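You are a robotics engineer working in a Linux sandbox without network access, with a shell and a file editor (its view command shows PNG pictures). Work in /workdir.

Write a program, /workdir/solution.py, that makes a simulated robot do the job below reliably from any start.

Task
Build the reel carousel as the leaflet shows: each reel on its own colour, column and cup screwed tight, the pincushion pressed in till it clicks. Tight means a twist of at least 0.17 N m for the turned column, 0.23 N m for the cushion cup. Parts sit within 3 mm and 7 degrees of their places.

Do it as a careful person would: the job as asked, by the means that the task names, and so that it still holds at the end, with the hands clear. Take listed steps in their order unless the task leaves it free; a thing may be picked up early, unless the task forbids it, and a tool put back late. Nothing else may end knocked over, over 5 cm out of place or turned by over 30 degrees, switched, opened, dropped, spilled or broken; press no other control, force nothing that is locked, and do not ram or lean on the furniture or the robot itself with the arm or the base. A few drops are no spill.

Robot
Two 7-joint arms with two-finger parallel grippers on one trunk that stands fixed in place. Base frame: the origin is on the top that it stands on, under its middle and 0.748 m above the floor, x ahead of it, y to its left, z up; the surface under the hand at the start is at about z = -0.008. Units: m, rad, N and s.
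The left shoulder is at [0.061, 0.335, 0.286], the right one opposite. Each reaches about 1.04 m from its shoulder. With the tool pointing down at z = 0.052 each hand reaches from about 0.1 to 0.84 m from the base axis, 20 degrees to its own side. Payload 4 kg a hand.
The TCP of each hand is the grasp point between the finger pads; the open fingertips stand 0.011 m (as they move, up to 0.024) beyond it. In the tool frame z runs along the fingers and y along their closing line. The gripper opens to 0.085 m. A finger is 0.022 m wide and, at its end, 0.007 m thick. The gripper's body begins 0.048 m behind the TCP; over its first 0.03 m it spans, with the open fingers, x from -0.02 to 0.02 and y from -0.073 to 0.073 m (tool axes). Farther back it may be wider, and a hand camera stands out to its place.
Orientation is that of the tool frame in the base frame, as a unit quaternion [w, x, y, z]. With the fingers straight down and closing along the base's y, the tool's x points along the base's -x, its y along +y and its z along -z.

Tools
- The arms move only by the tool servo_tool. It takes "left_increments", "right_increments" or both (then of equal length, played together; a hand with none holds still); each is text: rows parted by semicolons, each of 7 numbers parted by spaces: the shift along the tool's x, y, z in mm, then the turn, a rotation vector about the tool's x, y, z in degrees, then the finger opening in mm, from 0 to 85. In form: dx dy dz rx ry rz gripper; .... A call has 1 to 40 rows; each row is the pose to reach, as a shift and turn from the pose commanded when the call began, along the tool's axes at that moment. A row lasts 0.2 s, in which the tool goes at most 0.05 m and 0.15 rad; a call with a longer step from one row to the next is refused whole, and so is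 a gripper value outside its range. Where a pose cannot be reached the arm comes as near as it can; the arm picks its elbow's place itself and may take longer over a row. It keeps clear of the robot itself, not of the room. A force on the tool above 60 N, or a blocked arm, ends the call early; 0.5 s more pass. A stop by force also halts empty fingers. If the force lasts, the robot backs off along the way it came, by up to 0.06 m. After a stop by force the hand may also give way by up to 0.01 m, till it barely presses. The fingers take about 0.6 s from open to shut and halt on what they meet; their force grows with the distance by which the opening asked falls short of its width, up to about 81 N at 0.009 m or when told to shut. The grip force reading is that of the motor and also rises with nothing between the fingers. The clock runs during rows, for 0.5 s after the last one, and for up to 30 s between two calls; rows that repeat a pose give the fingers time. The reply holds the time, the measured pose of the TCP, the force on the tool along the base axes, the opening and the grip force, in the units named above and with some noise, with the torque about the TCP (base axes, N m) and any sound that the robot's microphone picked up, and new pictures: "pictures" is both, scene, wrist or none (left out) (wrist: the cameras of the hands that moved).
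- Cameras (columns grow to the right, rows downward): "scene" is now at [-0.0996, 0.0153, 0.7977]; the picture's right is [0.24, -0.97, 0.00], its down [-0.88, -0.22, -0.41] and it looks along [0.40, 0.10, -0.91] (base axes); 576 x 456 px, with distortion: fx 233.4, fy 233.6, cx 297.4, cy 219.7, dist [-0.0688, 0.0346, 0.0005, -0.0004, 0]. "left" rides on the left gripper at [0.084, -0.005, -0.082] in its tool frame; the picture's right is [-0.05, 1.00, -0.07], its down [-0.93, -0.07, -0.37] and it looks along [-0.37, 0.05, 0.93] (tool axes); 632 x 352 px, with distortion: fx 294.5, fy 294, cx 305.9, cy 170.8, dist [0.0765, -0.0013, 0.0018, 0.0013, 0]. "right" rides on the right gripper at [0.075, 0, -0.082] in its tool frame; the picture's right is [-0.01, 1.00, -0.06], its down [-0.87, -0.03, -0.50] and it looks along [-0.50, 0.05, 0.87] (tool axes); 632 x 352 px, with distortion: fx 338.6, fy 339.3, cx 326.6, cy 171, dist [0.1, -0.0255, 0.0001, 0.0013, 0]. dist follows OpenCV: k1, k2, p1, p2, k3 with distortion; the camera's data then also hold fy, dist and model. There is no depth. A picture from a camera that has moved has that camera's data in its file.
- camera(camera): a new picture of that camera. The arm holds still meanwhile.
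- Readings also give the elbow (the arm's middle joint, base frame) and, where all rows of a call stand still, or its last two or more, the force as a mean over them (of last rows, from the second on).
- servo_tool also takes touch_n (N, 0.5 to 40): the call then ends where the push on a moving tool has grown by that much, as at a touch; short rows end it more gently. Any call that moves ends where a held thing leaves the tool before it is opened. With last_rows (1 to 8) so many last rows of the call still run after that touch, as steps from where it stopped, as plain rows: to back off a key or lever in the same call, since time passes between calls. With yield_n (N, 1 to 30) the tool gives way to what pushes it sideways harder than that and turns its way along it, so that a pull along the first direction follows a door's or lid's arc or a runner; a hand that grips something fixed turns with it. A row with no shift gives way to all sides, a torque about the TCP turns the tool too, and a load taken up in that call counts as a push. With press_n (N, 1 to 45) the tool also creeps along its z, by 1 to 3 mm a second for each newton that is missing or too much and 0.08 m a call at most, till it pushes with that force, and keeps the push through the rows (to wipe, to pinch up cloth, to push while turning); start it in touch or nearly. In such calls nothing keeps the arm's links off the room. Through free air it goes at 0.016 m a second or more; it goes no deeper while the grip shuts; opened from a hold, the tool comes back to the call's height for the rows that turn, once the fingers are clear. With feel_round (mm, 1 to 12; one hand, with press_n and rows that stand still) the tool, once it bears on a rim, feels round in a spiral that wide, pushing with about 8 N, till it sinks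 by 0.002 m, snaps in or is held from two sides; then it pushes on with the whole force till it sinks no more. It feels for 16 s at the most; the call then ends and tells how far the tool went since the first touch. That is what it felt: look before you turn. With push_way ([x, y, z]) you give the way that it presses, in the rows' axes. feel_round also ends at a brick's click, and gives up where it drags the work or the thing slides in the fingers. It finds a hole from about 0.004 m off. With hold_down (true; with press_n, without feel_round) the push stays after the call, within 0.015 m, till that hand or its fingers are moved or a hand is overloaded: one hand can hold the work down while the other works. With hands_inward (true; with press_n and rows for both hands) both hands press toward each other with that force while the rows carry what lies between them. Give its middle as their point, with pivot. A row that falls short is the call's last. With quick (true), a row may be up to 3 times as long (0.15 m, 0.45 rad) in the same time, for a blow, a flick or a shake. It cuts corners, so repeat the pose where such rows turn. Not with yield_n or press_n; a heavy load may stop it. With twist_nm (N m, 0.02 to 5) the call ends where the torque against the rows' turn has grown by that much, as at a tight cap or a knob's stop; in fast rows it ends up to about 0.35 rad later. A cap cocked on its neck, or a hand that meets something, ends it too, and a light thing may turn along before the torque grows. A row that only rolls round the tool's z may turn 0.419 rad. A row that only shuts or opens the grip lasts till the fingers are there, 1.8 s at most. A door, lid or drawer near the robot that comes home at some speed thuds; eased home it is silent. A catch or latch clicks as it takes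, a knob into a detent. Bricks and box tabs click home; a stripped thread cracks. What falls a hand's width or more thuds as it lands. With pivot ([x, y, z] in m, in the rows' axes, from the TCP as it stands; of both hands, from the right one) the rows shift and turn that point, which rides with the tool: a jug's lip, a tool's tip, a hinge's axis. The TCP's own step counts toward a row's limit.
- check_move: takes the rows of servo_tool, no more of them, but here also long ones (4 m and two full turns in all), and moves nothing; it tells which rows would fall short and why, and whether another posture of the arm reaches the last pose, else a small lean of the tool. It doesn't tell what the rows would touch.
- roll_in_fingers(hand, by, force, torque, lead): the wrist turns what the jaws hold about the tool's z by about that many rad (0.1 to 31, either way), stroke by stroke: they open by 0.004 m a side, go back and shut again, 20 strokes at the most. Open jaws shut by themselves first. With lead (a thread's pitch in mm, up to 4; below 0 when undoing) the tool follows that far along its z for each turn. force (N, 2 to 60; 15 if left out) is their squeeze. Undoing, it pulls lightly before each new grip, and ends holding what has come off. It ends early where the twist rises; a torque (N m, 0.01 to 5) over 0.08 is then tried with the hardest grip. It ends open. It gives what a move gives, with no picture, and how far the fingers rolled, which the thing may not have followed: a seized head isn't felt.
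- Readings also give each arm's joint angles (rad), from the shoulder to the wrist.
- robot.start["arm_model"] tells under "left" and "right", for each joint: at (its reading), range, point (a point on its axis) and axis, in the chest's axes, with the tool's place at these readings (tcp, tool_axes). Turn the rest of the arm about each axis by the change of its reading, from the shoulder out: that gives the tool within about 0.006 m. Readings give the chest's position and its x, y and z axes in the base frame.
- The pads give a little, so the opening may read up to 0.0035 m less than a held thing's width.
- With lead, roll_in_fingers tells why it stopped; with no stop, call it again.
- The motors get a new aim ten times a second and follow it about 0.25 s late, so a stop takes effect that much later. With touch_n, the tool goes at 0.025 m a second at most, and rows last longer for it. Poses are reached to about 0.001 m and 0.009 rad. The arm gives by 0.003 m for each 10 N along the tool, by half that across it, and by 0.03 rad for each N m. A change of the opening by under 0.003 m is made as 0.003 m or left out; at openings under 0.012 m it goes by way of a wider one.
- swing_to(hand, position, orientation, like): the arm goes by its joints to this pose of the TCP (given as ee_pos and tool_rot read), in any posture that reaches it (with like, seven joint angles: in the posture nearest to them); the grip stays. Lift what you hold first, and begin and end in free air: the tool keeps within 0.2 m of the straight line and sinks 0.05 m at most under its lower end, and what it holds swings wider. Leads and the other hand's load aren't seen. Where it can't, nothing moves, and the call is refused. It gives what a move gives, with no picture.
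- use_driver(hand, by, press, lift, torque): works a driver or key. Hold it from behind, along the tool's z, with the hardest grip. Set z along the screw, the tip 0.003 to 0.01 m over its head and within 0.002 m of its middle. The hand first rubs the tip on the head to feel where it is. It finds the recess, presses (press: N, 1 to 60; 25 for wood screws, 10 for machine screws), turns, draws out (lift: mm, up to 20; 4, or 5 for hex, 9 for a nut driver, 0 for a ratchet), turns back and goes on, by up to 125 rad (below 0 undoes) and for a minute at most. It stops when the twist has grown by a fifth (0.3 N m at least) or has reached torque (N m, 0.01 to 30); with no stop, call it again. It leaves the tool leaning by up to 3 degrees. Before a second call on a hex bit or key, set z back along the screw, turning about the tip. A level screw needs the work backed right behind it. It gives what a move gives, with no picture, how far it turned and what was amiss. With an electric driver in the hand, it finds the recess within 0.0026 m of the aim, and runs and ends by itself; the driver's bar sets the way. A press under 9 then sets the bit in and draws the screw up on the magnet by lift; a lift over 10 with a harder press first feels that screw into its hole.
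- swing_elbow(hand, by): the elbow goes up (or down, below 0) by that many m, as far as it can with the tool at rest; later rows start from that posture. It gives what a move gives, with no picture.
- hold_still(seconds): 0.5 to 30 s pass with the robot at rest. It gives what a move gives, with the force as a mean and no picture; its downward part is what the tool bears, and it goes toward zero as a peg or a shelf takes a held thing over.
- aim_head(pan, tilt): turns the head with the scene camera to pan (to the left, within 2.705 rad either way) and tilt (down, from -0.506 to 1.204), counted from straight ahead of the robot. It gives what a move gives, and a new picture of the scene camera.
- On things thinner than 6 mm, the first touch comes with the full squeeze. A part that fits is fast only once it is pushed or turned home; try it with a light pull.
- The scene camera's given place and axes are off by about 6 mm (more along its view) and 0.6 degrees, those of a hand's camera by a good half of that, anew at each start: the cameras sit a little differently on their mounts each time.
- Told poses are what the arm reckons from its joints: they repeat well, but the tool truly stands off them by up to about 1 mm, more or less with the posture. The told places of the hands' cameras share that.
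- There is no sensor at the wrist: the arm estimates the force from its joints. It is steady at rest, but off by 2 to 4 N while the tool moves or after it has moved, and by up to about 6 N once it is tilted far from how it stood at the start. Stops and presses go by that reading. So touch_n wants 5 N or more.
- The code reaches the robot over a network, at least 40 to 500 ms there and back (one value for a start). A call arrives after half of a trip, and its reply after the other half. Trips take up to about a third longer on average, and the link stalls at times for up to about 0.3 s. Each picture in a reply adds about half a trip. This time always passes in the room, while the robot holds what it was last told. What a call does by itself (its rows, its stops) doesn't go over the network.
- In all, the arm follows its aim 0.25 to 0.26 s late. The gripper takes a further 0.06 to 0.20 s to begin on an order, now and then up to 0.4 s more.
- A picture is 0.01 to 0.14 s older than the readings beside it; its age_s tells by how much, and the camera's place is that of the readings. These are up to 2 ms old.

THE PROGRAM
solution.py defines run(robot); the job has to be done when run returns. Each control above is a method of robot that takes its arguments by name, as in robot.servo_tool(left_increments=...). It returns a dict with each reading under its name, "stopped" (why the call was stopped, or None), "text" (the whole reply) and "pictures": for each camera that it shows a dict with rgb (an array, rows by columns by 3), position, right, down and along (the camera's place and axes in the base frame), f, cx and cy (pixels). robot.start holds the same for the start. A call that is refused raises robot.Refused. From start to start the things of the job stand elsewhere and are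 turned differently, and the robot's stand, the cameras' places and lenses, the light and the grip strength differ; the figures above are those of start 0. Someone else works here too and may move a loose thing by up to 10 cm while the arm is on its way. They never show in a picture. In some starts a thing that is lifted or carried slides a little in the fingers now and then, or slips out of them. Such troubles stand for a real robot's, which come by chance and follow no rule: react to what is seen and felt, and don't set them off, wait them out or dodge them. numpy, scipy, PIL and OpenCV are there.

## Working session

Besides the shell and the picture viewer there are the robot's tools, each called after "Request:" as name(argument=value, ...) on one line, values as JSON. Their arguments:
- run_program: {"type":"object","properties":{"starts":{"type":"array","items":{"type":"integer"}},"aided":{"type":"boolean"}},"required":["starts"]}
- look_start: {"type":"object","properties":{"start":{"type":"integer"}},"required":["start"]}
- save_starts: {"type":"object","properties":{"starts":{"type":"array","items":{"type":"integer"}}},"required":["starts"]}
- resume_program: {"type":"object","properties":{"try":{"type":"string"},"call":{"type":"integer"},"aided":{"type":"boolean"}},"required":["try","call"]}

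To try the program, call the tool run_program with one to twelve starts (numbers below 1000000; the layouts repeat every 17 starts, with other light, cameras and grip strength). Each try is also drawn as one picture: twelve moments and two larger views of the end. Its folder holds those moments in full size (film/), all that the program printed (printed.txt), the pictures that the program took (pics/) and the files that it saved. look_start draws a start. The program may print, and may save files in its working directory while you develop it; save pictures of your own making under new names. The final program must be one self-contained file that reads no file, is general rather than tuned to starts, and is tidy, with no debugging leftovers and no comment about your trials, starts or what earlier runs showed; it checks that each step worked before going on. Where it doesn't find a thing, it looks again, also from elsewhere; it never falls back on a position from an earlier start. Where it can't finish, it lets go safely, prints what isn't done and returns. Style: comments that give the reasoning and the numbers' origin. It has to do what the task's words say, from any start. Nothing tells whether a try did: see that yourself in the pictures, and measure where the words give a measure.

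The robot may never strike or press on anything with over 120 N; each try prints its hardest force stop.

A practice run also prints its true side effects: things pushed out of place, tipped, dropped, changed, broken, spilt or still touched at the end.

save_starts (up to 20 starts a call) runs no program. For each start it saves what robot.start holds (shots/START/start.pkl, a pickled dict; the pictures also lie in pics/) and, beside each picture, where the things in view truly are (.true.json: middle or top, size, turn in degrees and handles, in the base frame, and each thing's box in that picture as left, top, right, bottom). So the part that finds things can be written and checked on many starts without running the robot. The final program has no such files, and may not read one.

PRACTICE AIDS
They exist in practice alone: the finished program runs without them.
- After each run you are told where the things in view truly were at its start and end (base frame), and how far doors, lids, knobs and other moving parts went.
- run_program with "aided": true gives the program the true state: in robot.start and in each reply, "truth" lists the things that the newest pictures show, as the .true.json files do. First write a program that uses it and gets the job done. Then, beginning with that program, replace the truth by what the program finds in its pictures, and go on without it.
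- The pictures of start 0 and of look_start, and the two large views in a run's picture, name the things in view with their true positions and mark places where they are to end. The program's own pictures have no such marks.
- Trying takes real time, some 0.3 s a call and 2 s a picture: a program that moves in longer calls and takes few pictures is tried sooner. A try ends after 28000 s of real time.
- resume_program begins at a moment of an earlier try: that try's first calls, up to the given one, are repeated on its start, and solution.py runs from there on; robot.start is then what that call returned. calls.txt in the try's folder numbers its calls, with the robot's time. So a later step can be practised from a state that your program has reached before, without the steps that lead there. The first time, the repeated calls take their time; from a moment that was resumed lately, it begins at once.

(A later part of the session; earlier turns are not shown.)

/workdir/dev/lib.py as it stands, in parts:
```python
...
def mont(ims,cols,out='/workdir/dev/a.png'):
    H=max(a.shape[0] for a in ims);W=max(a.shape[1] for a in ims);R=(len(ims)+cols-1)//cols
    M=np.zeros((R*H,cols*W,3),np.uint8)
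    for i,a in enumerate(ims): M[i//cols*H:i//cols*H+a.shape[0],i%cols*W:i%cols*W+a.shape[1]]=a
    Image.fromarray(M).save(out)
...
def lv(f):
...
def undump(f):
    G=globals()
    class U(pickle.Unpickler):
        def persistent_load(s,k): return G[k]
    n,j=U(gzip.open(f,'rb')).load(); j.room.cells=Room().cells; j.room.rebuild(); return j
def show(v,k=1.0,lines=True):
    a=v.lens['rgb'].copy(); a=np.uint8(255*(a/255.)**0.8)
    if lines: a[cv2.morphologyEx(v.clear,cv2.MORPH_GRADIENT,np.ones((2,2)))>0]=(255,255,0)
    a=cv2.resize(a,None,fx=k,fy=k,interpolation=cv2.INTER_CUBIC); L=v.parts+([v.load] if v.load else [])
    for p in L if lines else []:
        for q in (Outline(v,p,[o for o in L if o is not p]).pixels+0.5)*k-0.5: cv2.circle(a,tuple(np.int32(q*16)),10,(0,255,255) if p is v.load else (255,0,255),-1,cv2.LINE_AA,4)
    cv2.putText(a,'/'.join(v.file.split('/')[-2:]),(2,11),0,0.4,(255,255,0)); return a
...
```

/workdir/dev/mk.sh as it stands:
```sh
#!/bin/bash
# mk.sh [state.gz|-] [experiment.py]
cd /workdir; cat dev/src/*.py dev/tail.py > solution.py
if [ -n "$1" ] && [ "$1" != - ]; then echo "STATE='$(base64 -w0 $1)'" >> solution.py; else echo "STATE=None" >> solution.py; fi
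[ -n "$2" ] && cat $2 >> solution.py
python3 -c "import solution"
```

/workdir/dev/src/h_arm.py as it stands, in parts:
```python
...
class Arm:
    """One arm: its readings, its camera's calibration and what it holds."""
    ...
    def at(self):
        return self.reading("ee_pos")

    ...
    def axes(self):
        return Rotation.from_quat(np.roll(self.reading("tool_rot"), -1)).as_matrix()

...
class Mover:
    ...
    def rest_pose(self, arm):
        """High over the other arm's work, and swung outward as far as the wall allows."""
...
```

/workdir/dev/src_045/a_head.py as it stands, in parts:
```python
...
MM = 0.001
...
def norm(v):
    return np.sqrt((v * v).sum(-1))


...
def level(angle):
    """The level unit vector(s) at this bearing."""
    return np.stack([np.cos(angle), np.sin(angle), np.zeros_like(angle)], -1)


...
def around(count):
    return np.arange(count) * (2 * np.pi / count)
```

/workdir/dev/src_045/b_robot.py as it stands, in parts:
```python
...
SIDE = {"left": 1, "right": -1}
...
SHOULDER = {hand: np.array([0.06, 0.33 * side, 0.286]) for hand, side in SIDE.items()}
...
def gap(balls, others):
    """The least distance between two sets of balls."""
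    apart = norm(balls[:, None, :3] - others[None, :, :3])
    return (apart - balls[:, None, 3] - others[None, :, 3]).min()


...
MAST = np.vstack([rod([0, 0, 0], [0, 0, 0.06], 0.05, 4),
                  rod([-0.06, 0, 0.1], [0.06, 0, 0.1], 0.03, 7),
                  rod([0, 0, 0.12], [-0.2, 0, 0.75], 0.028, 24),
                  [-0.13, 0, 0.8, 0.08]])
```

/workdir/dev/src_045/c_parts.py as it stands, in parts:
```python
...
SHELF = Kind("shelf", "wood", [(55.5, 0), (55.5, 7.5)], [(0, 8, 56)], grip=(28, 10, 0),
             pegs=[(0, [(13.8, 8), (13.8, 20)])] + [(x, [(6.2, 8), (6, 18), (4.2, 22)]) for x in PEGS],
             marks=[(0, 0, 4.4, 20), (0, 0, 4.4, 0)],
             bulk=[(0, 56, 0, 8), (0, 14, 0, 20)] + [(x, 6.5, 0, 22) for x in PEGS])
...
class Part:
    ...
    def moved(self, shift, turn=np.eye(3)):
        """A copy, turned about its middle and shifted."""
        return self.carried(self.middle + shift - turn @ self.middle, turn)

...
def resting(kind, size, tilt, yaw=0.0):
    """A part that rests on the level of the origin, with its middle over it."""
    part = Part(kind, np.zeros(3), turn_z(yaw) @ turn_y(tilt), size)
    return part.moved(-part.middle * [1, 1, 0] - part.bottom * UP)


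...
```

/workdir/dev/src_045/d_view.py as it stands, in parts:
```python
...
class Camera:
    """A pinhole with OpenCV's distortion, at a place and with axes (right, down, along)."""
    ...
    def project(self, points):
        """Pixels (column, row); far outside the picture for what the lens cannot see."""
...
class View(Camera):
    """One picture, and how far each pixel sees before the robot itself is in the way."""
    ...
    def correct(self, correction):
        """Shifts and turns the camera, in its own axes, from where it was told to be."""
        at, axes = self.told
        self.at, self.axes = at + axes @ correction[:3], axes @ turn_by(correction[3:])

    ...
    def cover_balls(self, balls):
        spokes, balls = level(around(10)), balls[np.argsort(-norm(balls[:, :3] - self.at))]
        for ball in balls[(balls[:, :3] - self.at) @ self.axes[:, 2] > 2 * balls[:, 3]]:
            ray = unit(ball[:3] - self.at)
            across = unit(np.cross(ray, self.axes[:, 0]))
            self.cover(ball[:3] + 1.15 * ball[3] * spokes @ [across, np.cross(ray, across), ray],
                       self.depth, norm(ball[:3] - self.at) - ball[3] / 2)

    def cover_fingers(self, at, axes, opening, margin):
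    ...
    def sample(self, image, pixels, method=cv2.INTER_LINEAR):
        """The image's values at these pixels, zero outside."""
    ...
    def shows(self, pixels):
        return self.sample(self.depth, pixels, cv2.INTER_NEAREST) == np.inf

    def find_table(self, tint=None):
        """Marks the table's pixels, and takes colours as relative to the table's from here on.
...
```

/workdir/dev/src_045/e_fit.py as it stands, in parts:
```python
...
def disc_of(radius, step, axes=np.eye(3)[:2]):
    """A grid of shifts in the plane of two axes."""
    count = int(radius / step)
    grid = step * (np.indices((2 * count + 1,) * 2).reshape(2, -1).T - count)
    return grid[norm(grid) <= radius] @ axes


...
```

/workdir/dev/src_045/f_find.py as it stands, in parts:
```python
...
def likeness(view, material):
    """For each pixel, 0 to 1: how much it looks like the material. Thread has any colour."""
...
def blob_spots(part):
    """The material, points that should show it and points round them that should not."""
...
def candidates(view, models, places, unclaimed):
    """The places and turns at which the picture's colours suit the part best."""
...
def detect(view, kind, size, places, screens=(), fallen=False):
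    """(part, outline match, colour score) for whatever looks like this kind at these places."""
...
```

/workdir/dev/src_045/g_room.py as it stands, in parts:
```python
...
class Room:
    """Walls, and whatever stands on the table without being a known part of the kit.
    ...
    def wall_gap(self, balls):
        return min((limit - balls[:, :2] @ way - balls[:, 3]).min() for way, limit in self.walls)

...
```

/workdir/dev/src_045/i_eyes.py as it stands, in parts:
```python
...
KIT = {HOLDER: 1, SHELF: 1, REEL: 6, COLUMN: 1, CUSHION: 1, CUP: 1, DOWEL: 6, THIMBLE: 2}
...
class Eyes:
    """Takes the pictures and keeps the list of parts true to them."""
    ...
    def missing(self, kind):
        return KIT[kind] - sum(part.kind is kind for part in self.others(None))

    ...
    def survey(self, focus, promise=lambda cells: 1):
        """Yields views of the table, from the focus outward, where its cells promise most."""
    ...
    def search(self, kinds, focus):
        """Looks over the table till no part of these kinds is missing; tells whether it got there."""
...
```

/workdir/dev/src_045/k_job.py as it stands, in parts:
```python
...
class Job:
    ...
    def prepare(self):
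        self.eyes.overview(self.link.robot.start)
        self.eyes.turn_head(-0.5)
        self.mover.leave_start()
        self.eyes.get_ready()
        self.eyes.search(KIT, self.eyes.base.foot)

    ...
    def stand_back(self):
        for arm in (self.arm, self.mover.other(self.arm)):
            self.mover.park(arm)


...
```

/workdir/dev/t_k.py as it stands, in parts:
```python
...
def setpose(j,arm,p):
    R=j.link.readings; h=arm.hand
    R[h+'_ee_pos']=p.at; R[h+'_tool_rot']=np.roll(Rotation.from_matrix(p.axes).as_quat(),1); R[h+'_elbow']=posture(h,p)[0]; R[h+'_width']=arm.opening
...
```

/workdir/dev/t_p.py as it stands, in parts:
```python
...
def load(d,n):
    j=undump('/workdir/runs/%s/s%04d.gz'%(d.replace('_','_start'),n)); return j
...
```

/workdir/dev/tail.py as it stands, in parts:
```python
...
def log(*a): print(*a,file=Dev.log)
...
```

View /workdir/runs/045_start1000/film.png

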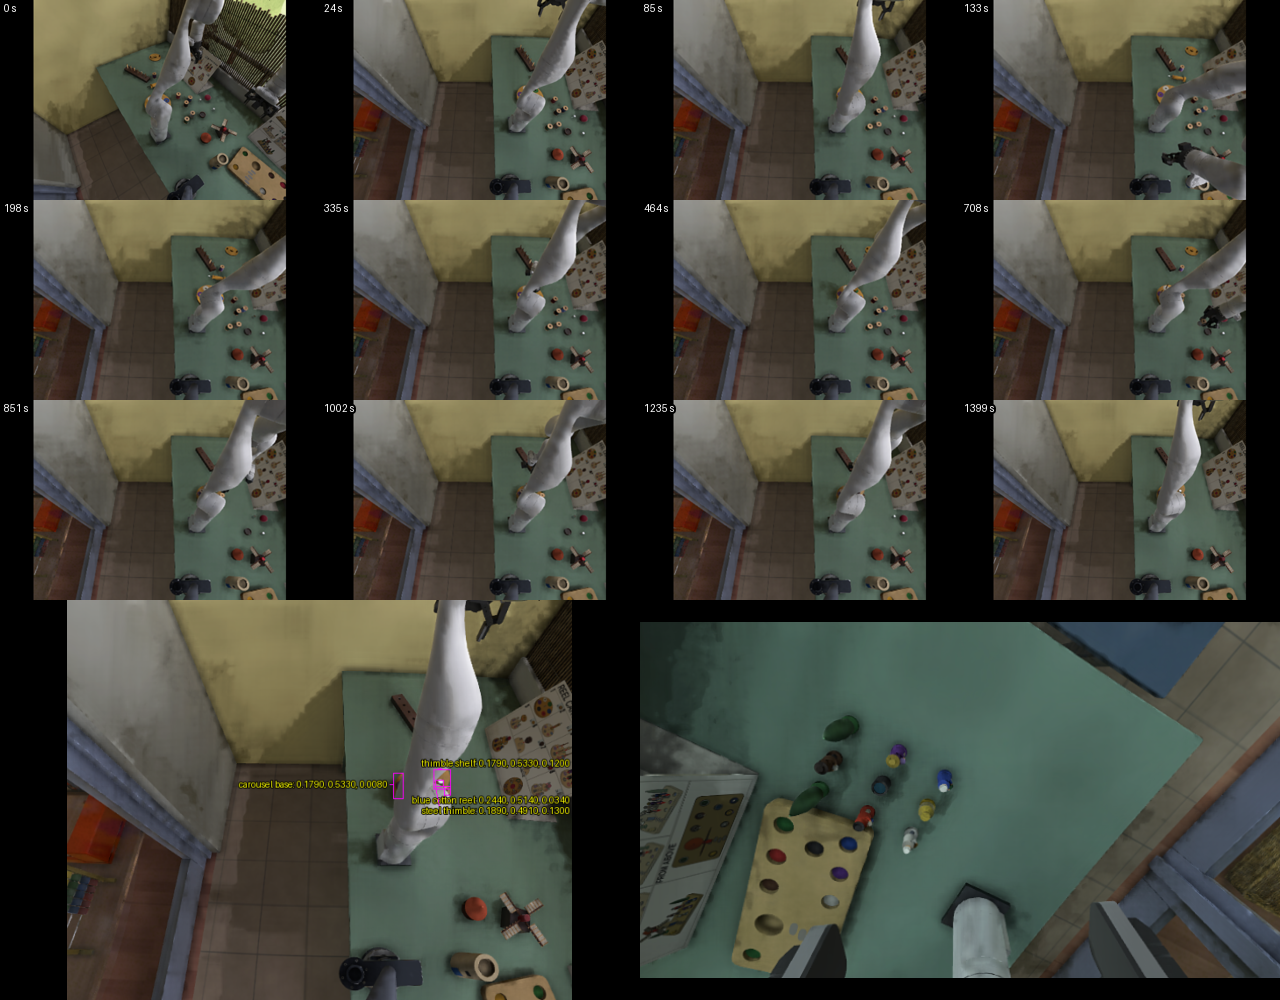

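```bash
cd /workdir/dev; cat > ends.py <<'EOF'
import sys,glob,cv2,numpy as np
ims=[]
for d in sorted(glob.glob('/workdir/runs/%s_*'%sys.argv[1])):
    F=sorted(glob.glob(d+'/pics/*.png'),key=lambda f:int(f.split('/')[-1].split('_')[0]))
    a=cv2.resize(cv2.imread(F[int(sys.argv[2])]),(500,278),interpolation=cv2.INTER_AREA); cv2.putText(a,d[-4:],(3,14),0,.5,(0,255,255)); ims.append(a)
ims+=[0*ims[0]]*(-len(ims)%3); cv2.imwrite('a.png',np.vstack([np.hstack(ims[i:i+3]) for i in range(0,len(ims),3)]))
EOF
python3 ends.py 045 -1; cat > t_sh.py <<'EOF'
from lib import *
import json
for f in sorted(glob.glob('/workdir/runs/045_start1000/pics/*.json')):
    if 'scene' in f: continue
    p=json.load(open(f)); p['rgb']=np.array(Image.open(f[:-4]+'png').convert('RGB')); c=Camera(p,np.array(p['position']),np.c_[p['right'],p['down'],p['along']])
    s=np.array([.454,1.001,0]); px=c.project(s+.056*level(around(12))); ins=((px>0)&(px<[c.width,c.height])).all(1).mean()
    if ins>0: print(f.split('/')[-1][:5],'d%.2f h%.2f in%.1f'%(norm(s-c.at),c.at[2],ins),end=' | ')
EOF
python3 t_sh.py
```

```text
020_l d0.45 h0.32 in0.9 | 022_l d0.68 h0.32 in0.2 | 071_l d1.05 h0.25 in1.0 | 077_l d0.32 h0.32 in0.2 | 129_l d0.50 h0.31 in0.1 | 301_l d0.42 h0.12 in1.0 | 317_l d0.42 h0.16 in1.0 | 459_l d1.05 h0.25 in1.0 | 464_l d0.32 h0.32 in0.2 | 504_l d0.53 h0.32 in1.0 | 518_l d0.41 h0.32 in1.0 | 543_l d0.54 h0.32 in1.0 | 552_l d0.39 h0.32 in1.0 | 554_l d0.28 h0.26 in1.0 | 558_l d0.28 h0.23 in1.0 | 561_l d0.18 h0.17 in1.0 | 702_l d0.69 h0.28 in0.2 | 726_l d0.74 h0.32 in0.2 | 727_l d0.74 h0.32 in0.2 | 728_l d0.74 h0.32 in0.2 | 
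```

View /workdir/dev/a.png

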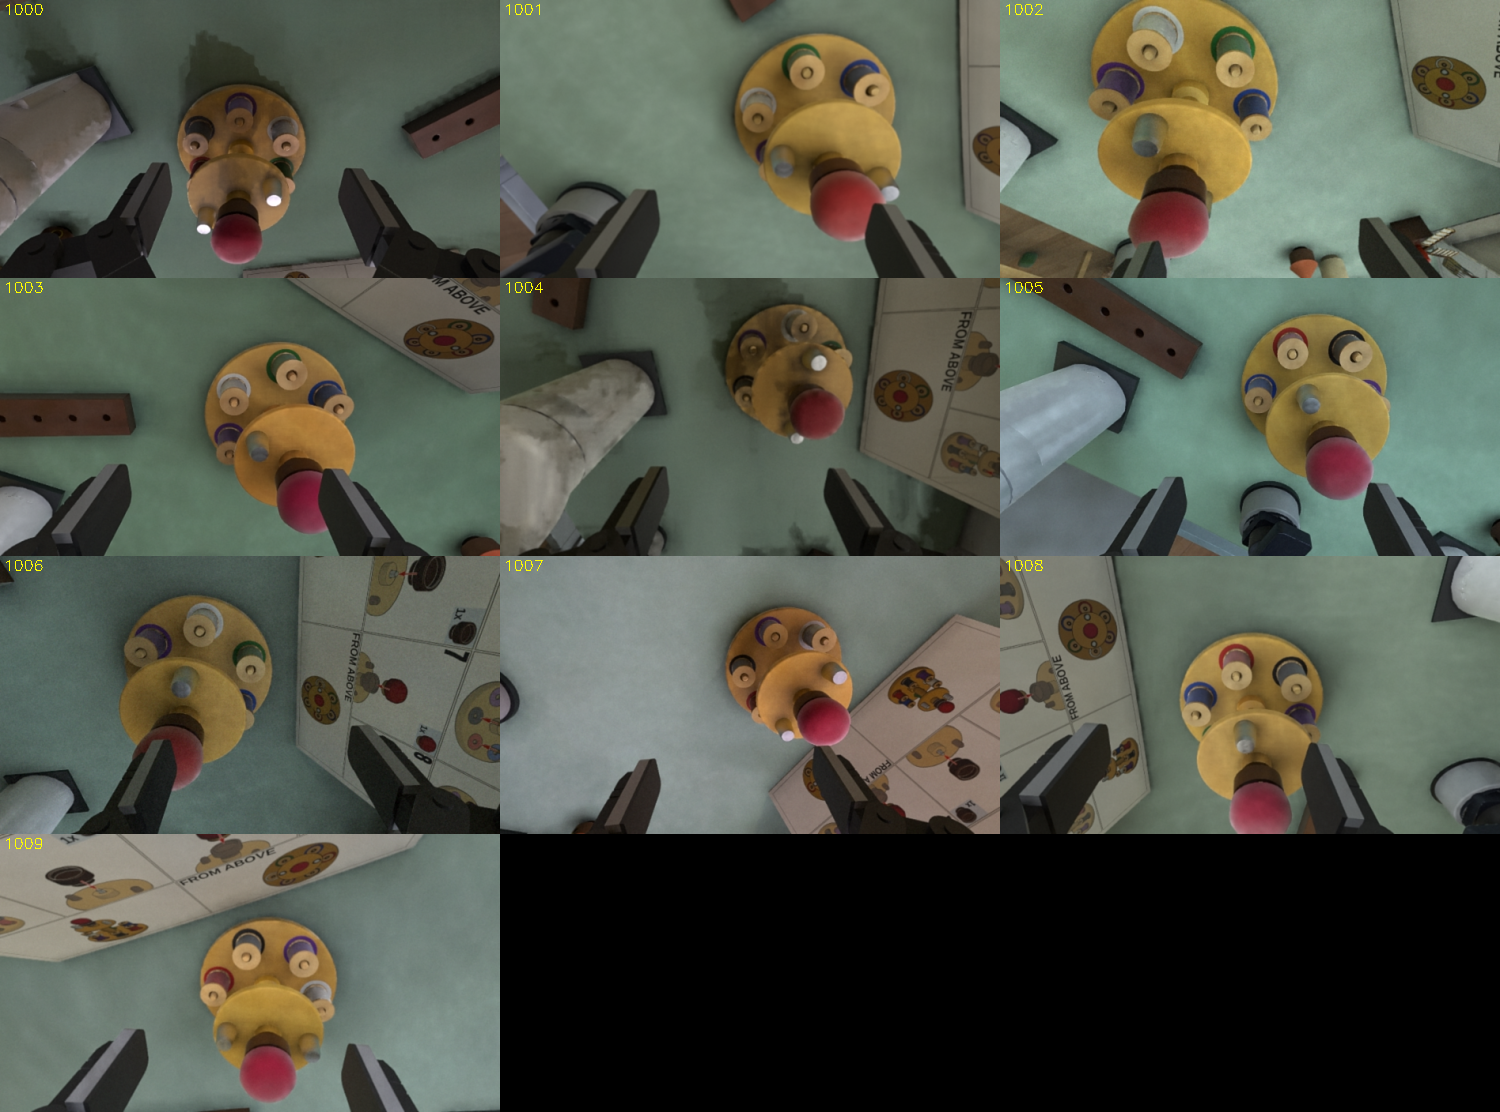

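```bash
cd /workdir/dev; python3 - <<'EOF'
import cv2,glob,numpy as np
F=[glob.glob('/workdir/runs/045_start1000/pics/%s_*.png'%n)[0] for n in('020','518','552')]+sorted(glob.glob('/workdir/runs/045_start1007/pics/*.png'))[-9:-1:1][::-1][:6]
ims=[]
for f in F:
    a=cv2.resize(cv2.imread(f),(500,278),interpolation=cv2.INTER_AREA); cv2.putText(a,f[-22:],(3,14),0,.5,(0,255,255)); ims.append(a)
cv2.imwrite('a.png',np.vstack([np.hstack(ims[i:i+3]) for i in range(0,len(ims),3)]))
EOF
```

```text
(no output)
```

View /workdir/dev/a.png

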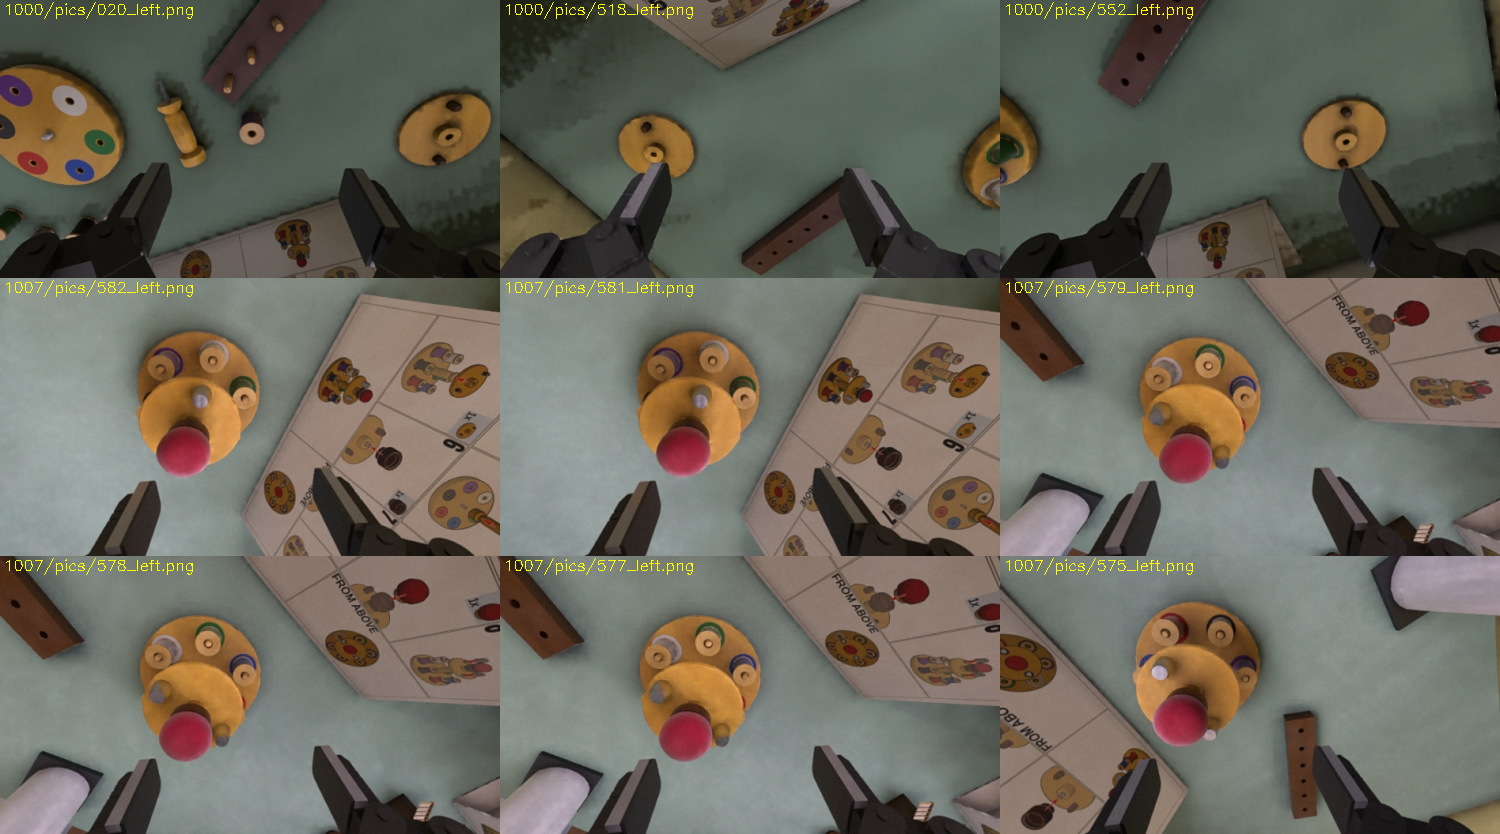

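```bash
cd /workdir/dev; cat > t_sh.py <<'EOF'
from lib import *
import json
for n in('020','504','518','543','552'):
    f=glob.glob('/workdir/runs/045_start1000/pics/%s_*.json'%n)[0]
    p=json.load(open(f)); p['rgb']=np.array(Image.open(f[:-4]+'png').convert('RGB')); v=View(p,np.zeros(6))
    s=np.array([.454,1.001,-.008]); t=np.median(v.sample(v.tint,v.project(s+[0,-.1,0]+.02*level(around(12)))),0); v.find_table(t)
    places=disc_of(.05,.003)+s; m=resting(SHELF,1.0*MM,0).moved(s); _,i,o=blob_spots(m)
    print(n,np.median(v.sample(v.colour,v.project(i)),0),v.sample(likeness(v,'wood'),v.project(i)).mean().round(2),v.sample(v.table,v.project(o)).mean().round(2),[(round(float(sc),2)) for _,sc in candidates(v,[resting(SHELF,MM,0)],places,v.clear)],[(q.foot*1000,round(float(a),2),round(float(b),2)) for q,a,b in detect(v,SHELF,MM,places)])
EOF
python3 t_sh.py; cat > t_cov.py <<'EOF'
from t_k import *
def cover(d,kindr=0.06):
    m=re.search(r'== pick #(\d+) \S+ column',open(d+'/log.txt').read()); j=undump(d+'/s%04d.gz'%int(m[1]))
    j.mover.dice=np.random.default_rng(0); Arm.play=lambda arm,poses,rest=0,**k:setpose(j,arm,poses[-1])
    for a in j.mover.arms.values(): setpose(j,a,j.mover.rest_pose(a))
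    lens={}
    for f in sorted(glob.glob(d+'/v00*.gz')):
        p=pickle.load(gzip.open(f)); lens[p['cam']]=p
    def picture(self,arm):
        A=arm.axes@arm.lens_axes; v=View(dict(lens[arm.hand],position=arm.at+arm.axes@arm.lens_at,right=A[:,0],down=A[:,1],along=A[:,2]),np.zeros(6))
        v.cover_balls(np.vstack([MAST,*map(stand_balls,SIDE)])); v.cover_fingers(arm.at,arm.axes,.085,.0015); return v
    Eyes.picture=picture; Room.carve=lambda *a:0; Eyes.update_room=lambda s:0
    R=j.room; c=R.cells[::4,::4][(R.top&(R.distances[...,1]>.03))[::4,::4]]; c=np.c_[c,np.full(len(c),R.floor)]
    c=c[(np.minimum(*(norm(c-s) for s in SHOULDER.values()))<.93)&(norm(c-j.eyes.base.foot)<.68)&np.array([R.wall_gap(np.r_[x,.06][None])>0 and gap(np.r_[x,.05][None],np.vstack([MAST,*map(stand_balls,SIDE)]))>0 for x in c])]
    seen=np.zeros(len(c),int); out=[]
    for k,v in enumerate(j.eyes.survey(j.eyes.base.foot),1):
        seen+=v.shows(v.project(c[:,None]+kindr*level(around(10)))).all(1)&(norm(c-v.at)<.5)
        if k%7==0: out.append('%d:%.0f/%.0f'%(k,100*(seen>0).mean(),100*(seen>1).mean()))
    print(d[-3:],int(d.split('start')[1])%17,*out,'end %d:%.0f/%.0f'%(k,100*(seen>0).mean(),100*(seen>1).mean()),flush=True)
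for d in ['044_start235','044_start234','044_start237','035_start222','035_start226','035_start228']: cover('/workdir/runs/'+d)
EOF
OMP_NUM_THREADS=1 python3 t_cov.py
```

```text
020 [ 0.37 -0.24 -0.09] 0.5 0.42 [1.0] [(array([450.01, 989.18,  -8.  ]), 0.79, 1.0)]
504 [ 0.07 -0.19  0.84] 0.03 0.08 [] []
518 [ 0.41 -0.45 -0.09] 0.66 0.58 [0.88] [(array([452.49, 997.62,  -8.  ]), 0.68, 0.88)]
543 [ 0.28 -0.16 -0.16] 0.5 0.42 [0.77] [(array([452.05, 989.79,  -8.  ]), 0.64, 0.77)]
552 [ 0.4 -0.3 -0.2] 0.59 0.67 [0.98] [(array([451.97, 993.64,  -8.  ]), 0.8, 0.98)]
235 14 7:72/19 end 13:88/40
234 13 7:67/21 14:86/54 end 14:86/54
237 16 7:72/24 end 10:77/32
222 1 7:56/13 end 12:77/30
226 5 7:66/18 end 13:84/40
228 7 7:60/22 end 13:85/41
```

```bash
cd /workdir; cat > dev/x13.py <<'EOF'
def experiment(j):
    j.prepare(); log('missing',{k.name:j.eyes.missing(k) for k in KIT if j.eyes.missing(k)},j.room.walls); j.stand_back()
EOF
dev/mk.sh - dev/x13.py
```

```text
(no output)
```

Request:
run_program(starts=[1000], aided=true)

```text
start 1000: the program ran to its end; ended at 184 s after 79 calls; force stops 0; side effects: none; picture: runs/046_start1000/film.png
truly, at the start (base frame, m): carousel base middle [0.176, 0.527, 0.008], turned -72.0 degrees; reel dowel middle [0.165, 0.981, 0.029], turned -125.0 degrees; red cotton reel middle [0.339, 0.502, 0.012], turned 9.0 degrees; reel dowel middle [0.178, 0.943, 0.029], turned 120.0 degrees; blue cotton reel middle [0.392, 0.433, 0.012], turned -26.0 degrees; reel dowel middle [0.192, 0.905, 0.029], turned 120.0 degrees; green cotton reel middle [0.259, 0.311, 0.012], turned 11.0 degrees; reel dowel middle [0.206, 0.867, 0.029], turned 3.0 degrees; white cotton reel middle [0.319, 0.324, 0.012], turned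 168.0 degrees; reel dowel middle [0.219, 0.829, 0.029], turned 145.0 degrees; purple cotton reel middle [0.307, 0.779, 0.012], turned 81.0 degrees; reel dowel middle [0.233, 0.791, 0.029], turned -84.0 degrees; black cotton reel middle [0.34, 0.413, 0.012], turned 66.0 degrees; thimble shelf middle [0.454, 1.001, 0.002], turned -23.0 degrees; steel thimble middle [0.478, 0.271, 0.003], turned -109.0 degrees; steel thimble middle [0.453, 0.384, 0.003], turned 35.0 degrees
truly, at the end (base frame, m): carousel base middle [0.176, 0.527, 0.008], turned -72.0 degrees; reel dowel middle [0.165, 0.981, 0.029], turned -125.0 degrees; red cotton reel middle [0.339, 0.502, 0.012], turned 9.0 degrees; reel dowel middle [0.178, 0.943, 0.029], turned 120.0 degrees; blue cotton reel middle [0.392, 0.433, 0.012], turned -26.0 degrees; reel dowel middle [0.192, 0.905, 0.029], turned 120.0 degrees; green cotton reel middle [0.259, 0.311, 0.012], turned 11.0 degrees; reel dowel middle [0.206, 0.867, 0.029], turned 3.0 degrees; white cotton reel middle [0.319, 0.324, 0.012], turned 168.0 degrees; reel dowel middle [0.219, 0.829, 0.029], turned 145.0 degrees; purple cotton reel middle [0.307, 0.779, 0.012], turned 81.0 degrees; reel dowel middle [0.233, 0.791, 0.029], turned -84.0 degrees; black cotton reel middle [0.34, 0.413, 0.012], turned 66.0 degrees; thimble shelf middle [0.454, 1.001, 0.002], turned -23.0 degrees; steel thimble middle [0.478, 0.271, 0.003], turned -109.0 degrees; steel thimble middle [0.453, 0.384, 0.003], turned 35.0 degrees
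```

```bash
cd /workdir; cat dev/src/*.py > solution.py; grep -E "notice|missing|calib|picture" runs/046_start1000/log.txt | sed 's/ err\[[^]]*\] tilt[0-9]* [a-z]*//g' | tr '\n' ' ' | cut -c1-2500
```

```text
  #0 picture scene   #1 picture scene   #6 picture scene   #7 picture scene   #8 picture scene   #12 picture left   #14 picture left   #16 picture left   #18 picture left   #20 picture left   #22 picture left   #24 picture left   #30 picture right   #32 picture right   #36 picture right   #38 picture right   #40 picture right   notice + ['reel[317. 323.  13.]', 'reel[339. 412.  13.]', 'reel[390. 431.  13.]', 'reel[338. 500.  13.]', 'column[253. 688.  10.]axis[-1.   0.2  0. ]', 'pincushion[511. 369.  10.]', 'thimble[451. 383.   4.]'] - [] cpu0.8   notice + ['reel[308. 778.  13.]'] - [] cpu0.3   calib [  0.69   0.2  -15.79   1.27   0.88  -2.15] [ 0.03 -2.84 -1.29  0.45  4.42 -0.64] base[175. 527.   9.] size1.0126  ['green', 'white', 'purple', 'black', 'red', 'blue']   #46 picture left   #48 picture left   #50 picture left   #52 picture left   notice + ['reel[259. 311.  13.]', 'thimble[477. 271.   4.]'] - [] cpu0.3   #54 picture left   #62 picture left   notice + ['dowel holder[199. 886.   4.]'] - [] cpu0.4   #64 picture left   notice + ['cup[378. 283.   5.]'] - [] cpu0.2   #66 picture left   #68 picture left   #71 picture left   #74 picture left   #76 picture left   #78 picture left missing {'shelf': 1} [(array([-0.01,  1.  ], dtype=float32), np.float32(1.1744839)), (array([ 0.01, -1.  ], dtype=float32), np.float32(0.8157787)), (array([1.  , 0.01], dtype=float32), np.float32(0.6830402))] 
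```

```bash
cd /workdir/dev; cat > t_sh.py <<'EOF'
from lib import *
j=undump(sorted(glob.glob('/workdir/runs/046_start1000/s*.gz'))[-1]); s=np.array([.454,1.001,j.room.floor]); ims=[]
for f in sorted(glob.glob('/workdir/runs/046_start1000/v*.gz')):
    v=lv(f)
    if v.cam=='scene': continue
    v.correct(j.mover.arms[v.cam].correction); print(f[-7:-3],v.cam,v.table_tint,'%.2f'%v.table.mean(),end=' | ')
    if norm(v.at-s)<.5 and v.shows(v.project(s[None]))[0]:
        pl=j.eyes.places(v); m=resting(SHELF,j.eyes.base.size,0).moved(s); _,i,o=blob_spots(m)
        print('\n',norm(pl-s).min(),np.median(v.sample(v.colour,v.project(i)),0),v.sample(v.table,v.project(o)).mean().round(2),[(q.foot*1000,round(float(a),2),round(float(b),2)) for q,a,b in detect(v,SHELF,j.eyes.base.size,pl)])
        ims+=[show(v,1,False),np.dstack([v.table*255,np.uint8(likeness(v,'wood')*255),v.clear*80])]
mont(ims,2)
EOF
python3 t_sh.py
```

```text
0012 left [-0.13 -0.1 ] 0.25 | 0014 left [-0.13 -0.11] 0.52 | 
 0.0002745788964503572 [ 0.42 -0.48  0.07] 0.67 [(array([453.93, 999.99,  -8.01]), 0.85, 0.99)]
0016 left [-0.13 -0.11] 0.51 | 0018 left [-0.13 -0.11] 0.49 | 0020 left [-0.13 -0.1 ] 0.36 | 0022 left [-0.13 -0.11] 0.56 | 0024 left [-0.13 -0.11] 0.50 | 0030 right [-0.26 -0.14] 0.47 | 0032 right [-0.24 -0.15] 0.52 | 0036 right [-0.25 -0.14] 0.45 | 0038 right [-0.25 -0.15] 0.59 | 0040 right [-0.25 -0.15] 0.45 | 0046 left [-0.13 -0.11] 0.52 | 0048 left [-0.13 -0.11] 0.51 | 0050 left [-0.13 -0.11] 0.48 | 0052 left [-0.14 -0.08] 0.52 | 0054 left [-0.14 -0.07] 0.37 | 0062 left [-0.12 -0.12] 0.51 | 0064 left [-0.13 -0.1 ] 0.37 | 0066 left [-0.13 -0.11] 0.40 | 0068 left [-0.15 -0.07] 0.55 | 0071 left [-0.14 -0.09] 0.48 | 0074 left [-0.13 -0.13] 0.49 | 0076 left [-0.14 -0.09] 0.34 | 0078 left [-0.12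 -0.11] 0.33 | 
```

View /workdir/dev/a.png

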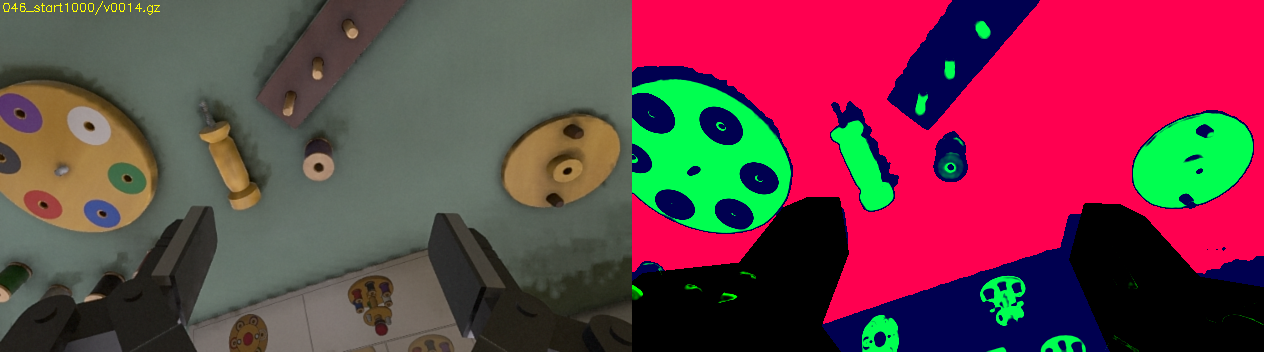

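```bash
cd /workdir && ls dev/src && cat dev/src/*.py | cmp - solution.py && echo same && wc -l dev/src/*.py && grep -n "def survey" -A60 dev/src/*.py | cut -d- -f3- | head -120
```

```text
a_head.py
b_robot.py
c_parts.py
d_view.py
e_fit.py
f_find.py
g_room.py
h_arm.py
i_eyes.py
j_plan.py
k_job.py
same
    77 dev/src/a_head.py
   100 dev/src/b_robot.py
   169 dev/src/c_parts.py
   118 dev/src/d_view.py
   192 dev/src/e_fit.py
   255 dev/src/f_find.py
    92 dev/src/g_room.py
   317 dev/src/h_arm.py
   365 dev/src/i_eyes.py
   212 dev/src/j_plan.py
   422 dev/src/k_job.py
  2319 total
dev/src/i_eyes.py:207:    def survey(self, focus, promise=lambda cells: 1):
        """Yields views of the table, from the focus outward, where its cells promise most."""
        cells = self.room.cells[::6, ::6][(self.room.top & (self.room.distances[..., 5] > 0))[::6, ::6]]
        cells = np.c_[cells, np.full(len(cells), self.room.floor)]
        cells = cells[np.minimum(*(norm(cells - shoulder) for shoulder in SHOULDER.values())) < 0.8]
        nearness = np.exp(-(norm(cells[:, None] - cells) / 0.1) ** 2)
        hope = promise(self.room.index(cells)) / (1 + (norm((cells - focus)[:, :2]) / 0.3) ** 3)
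        for _ in range(14):
            best = (nearness @ hope).argmax()
            hope *= 1 - 0.7 * nearness[best]
            with suppress(NoWay):
                view = self.look_at(cells[best], 0.36)
                # A part counts as seen only with all of it in the picture.
                whole = view.shows(view.project(cells[:, None] + 0.04 * level(around(6)) + 0.02 * UP))
                hope[whole.all(1) & (norm(cells - view.at) < 0.52)] *= 0.06
                self.room.carve(view, 0.5, 3)
                self.update_room()
                yield view

    def search(self, kinds, focus):
        """Looks over the table till no part of these kinds is missing; tells whether it got there."""
        views = self.survey(focus)
        while any(map(self.missing, kinds)):
            view = next(views, None)
            if view is None:
                return False
            self.notice(view)
        return True

    def confirm(self, view, part):
        """Measures a loose part anew in a close view; forgets it if it isn't there."""
        screens = self.others(part)
        near = settle(view, part, 0.003, [0], screens)
        far = settle(view, part, 0.01, unknown_turns(part), screens)
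        # A chance match has to be much better than that at the known place to count.
        seen, match = best_of((pose, Outline(view, pose, screens).match() - doubt)
                              for pose, doubt in ((near, 0), (far, 0.1)))
        if match > (0.33 if part.kind is THIMBLE else 0.42):
            part.become(seen)
        else:
            self.forget(part)
        self.notice(view)
        if part not in self.parts:
            raise Trouble(f"the {part.kind.name} is not where it was")

    def examine(self, part):
        """Makes sure how a fallen part rests: one view can mistake that, two from far apart hardly."""
        views, known = [self.look_at(part.middle, 0.22, apart=0.7) for _ in range(2)], self.others(part)
        seen, match = best_of(
            triangulate(pair, [part] + guess_poses(pair[0], part.kind, part.size, [part.middle], known),
                        known, self.room.floor) for pair in permutations(views))
        self.parts.remove(part)
        if match < 0.3:
            raise Trouble(f"two views of the {part.kind.name} don't agree")
        part.become(come_to_rest(seen, known, self.room.floor))
        part.glimpsed = False
        self.room.widen(part.balls())
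        self.add(views[0], part)

    def rummage(self, kind, focus, seats):
        """Looks for a fallen part, also on and against the others, where it may lie anyhow.
```

```bash
cd /workdir && cat dev/t_cov.py; grep -n "survey\|notice" dev/src/*.py
```

```text
from t_k import *
def cover(d,kindr=0.06):
    m=re.search(r'== pick #(\d+) \S+ column',open(d+'/log.txt').read()); j=undump(d+'/s%04d.gz'%int(m[1]))
    j.mover.dice=np.random.default_rng(0); Arm.play=lambda arm,poses,rest=0,**k:setpose(j,arm,poses[-1])
    for a in j.mover.arms.values(): setpose(j,a,j.mover.rest_pose(a))
    lens={}
    for f in sorted(glob.glob(d+'/v00*.gz')):
        p=pickle.load(gzip.open(f)); lens[p['cam']]=p
    def picture(self,arm):
        A=arm.axes@arm.lens_axes; v=View(dict(lens[arm.hand],position=arm.at+arm.axes@arm.lens_at,right=A[:,0],down=A[:,1],along=A[:,2]),np.zeros(6))
        v.cover_balls(np.vstack([MAST,*map(stand_balls,SIDE)])); v.cover_fingers(arm.at,arm.axes,.085,.0015); return v
    Eyes.picture=picture; Room.carve=lambda *a:0; Eyes.update_room=lambda s:0
    R=j.room; c=R.cells[::4,::4][(R.top&(R.distances[...,1]>.03))[::4,::4]]; c=np.c_[c,np.full(len(c),R.floor)]
    c=c[(np.minimum(*(norm(c-s) for s in SHOULDER.values()))<.93)&(norm(c-j.eyes.base.foot)<.68)&np.array([R.wall_gap(np.r_[x,.06][None])>0 and gap(np.r_[x,.05][None],np.vstack([MAST,*map(stand_balls,SIDE)]))>0 for x in c])]
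    seen=np.zeros(len(c),int); out=[]
    for k,v in enumerate(j.eyes.survey(j.eyes.base.foot),1):
        seen+=v.shows(v.project(c[:,None]+kindr*level(around(10)))).all(1)&(norm(c-v.at)<.5)
        if k%7==0: out.append('%d:%.0f/%.0f'%(k,100*(seen>0).mean(),100*(seen>1).mean()))
    print(d[-3:],int(d.split('start')[1])%17,*out,'end %d:%.0f/%.0f'%(k,100*(seen>0).mean(),100*(seen>1).mean()),flush=True)
for d in ['044_start235','044_start234','044_start237','035_start222','035_start226','035_start228']: cover('/workdir/runs/'+d)
dev/src/i_eyes.py:98:                          self.survey(0.5 * level(ahead), lambda cells: ~self.room.free[0][cells])):
dev/src/i_eyes.py:139:            self.notice(view)
dev/src/i_eyes.py:162:    def notice(self, view):
dev/src/i_eyes.py:207:    def survey(self, focus, promise=lambda cells: 1):
dev/src/i_eyes.py:228:        views = self.survey(focus)
dev/src/i_eyes.py:233:            self.notice(view)
dev/src/i_eyes.py:248:        self.notice(view)
dev/src/i_eyes.py:277:            self.notice(view)
```

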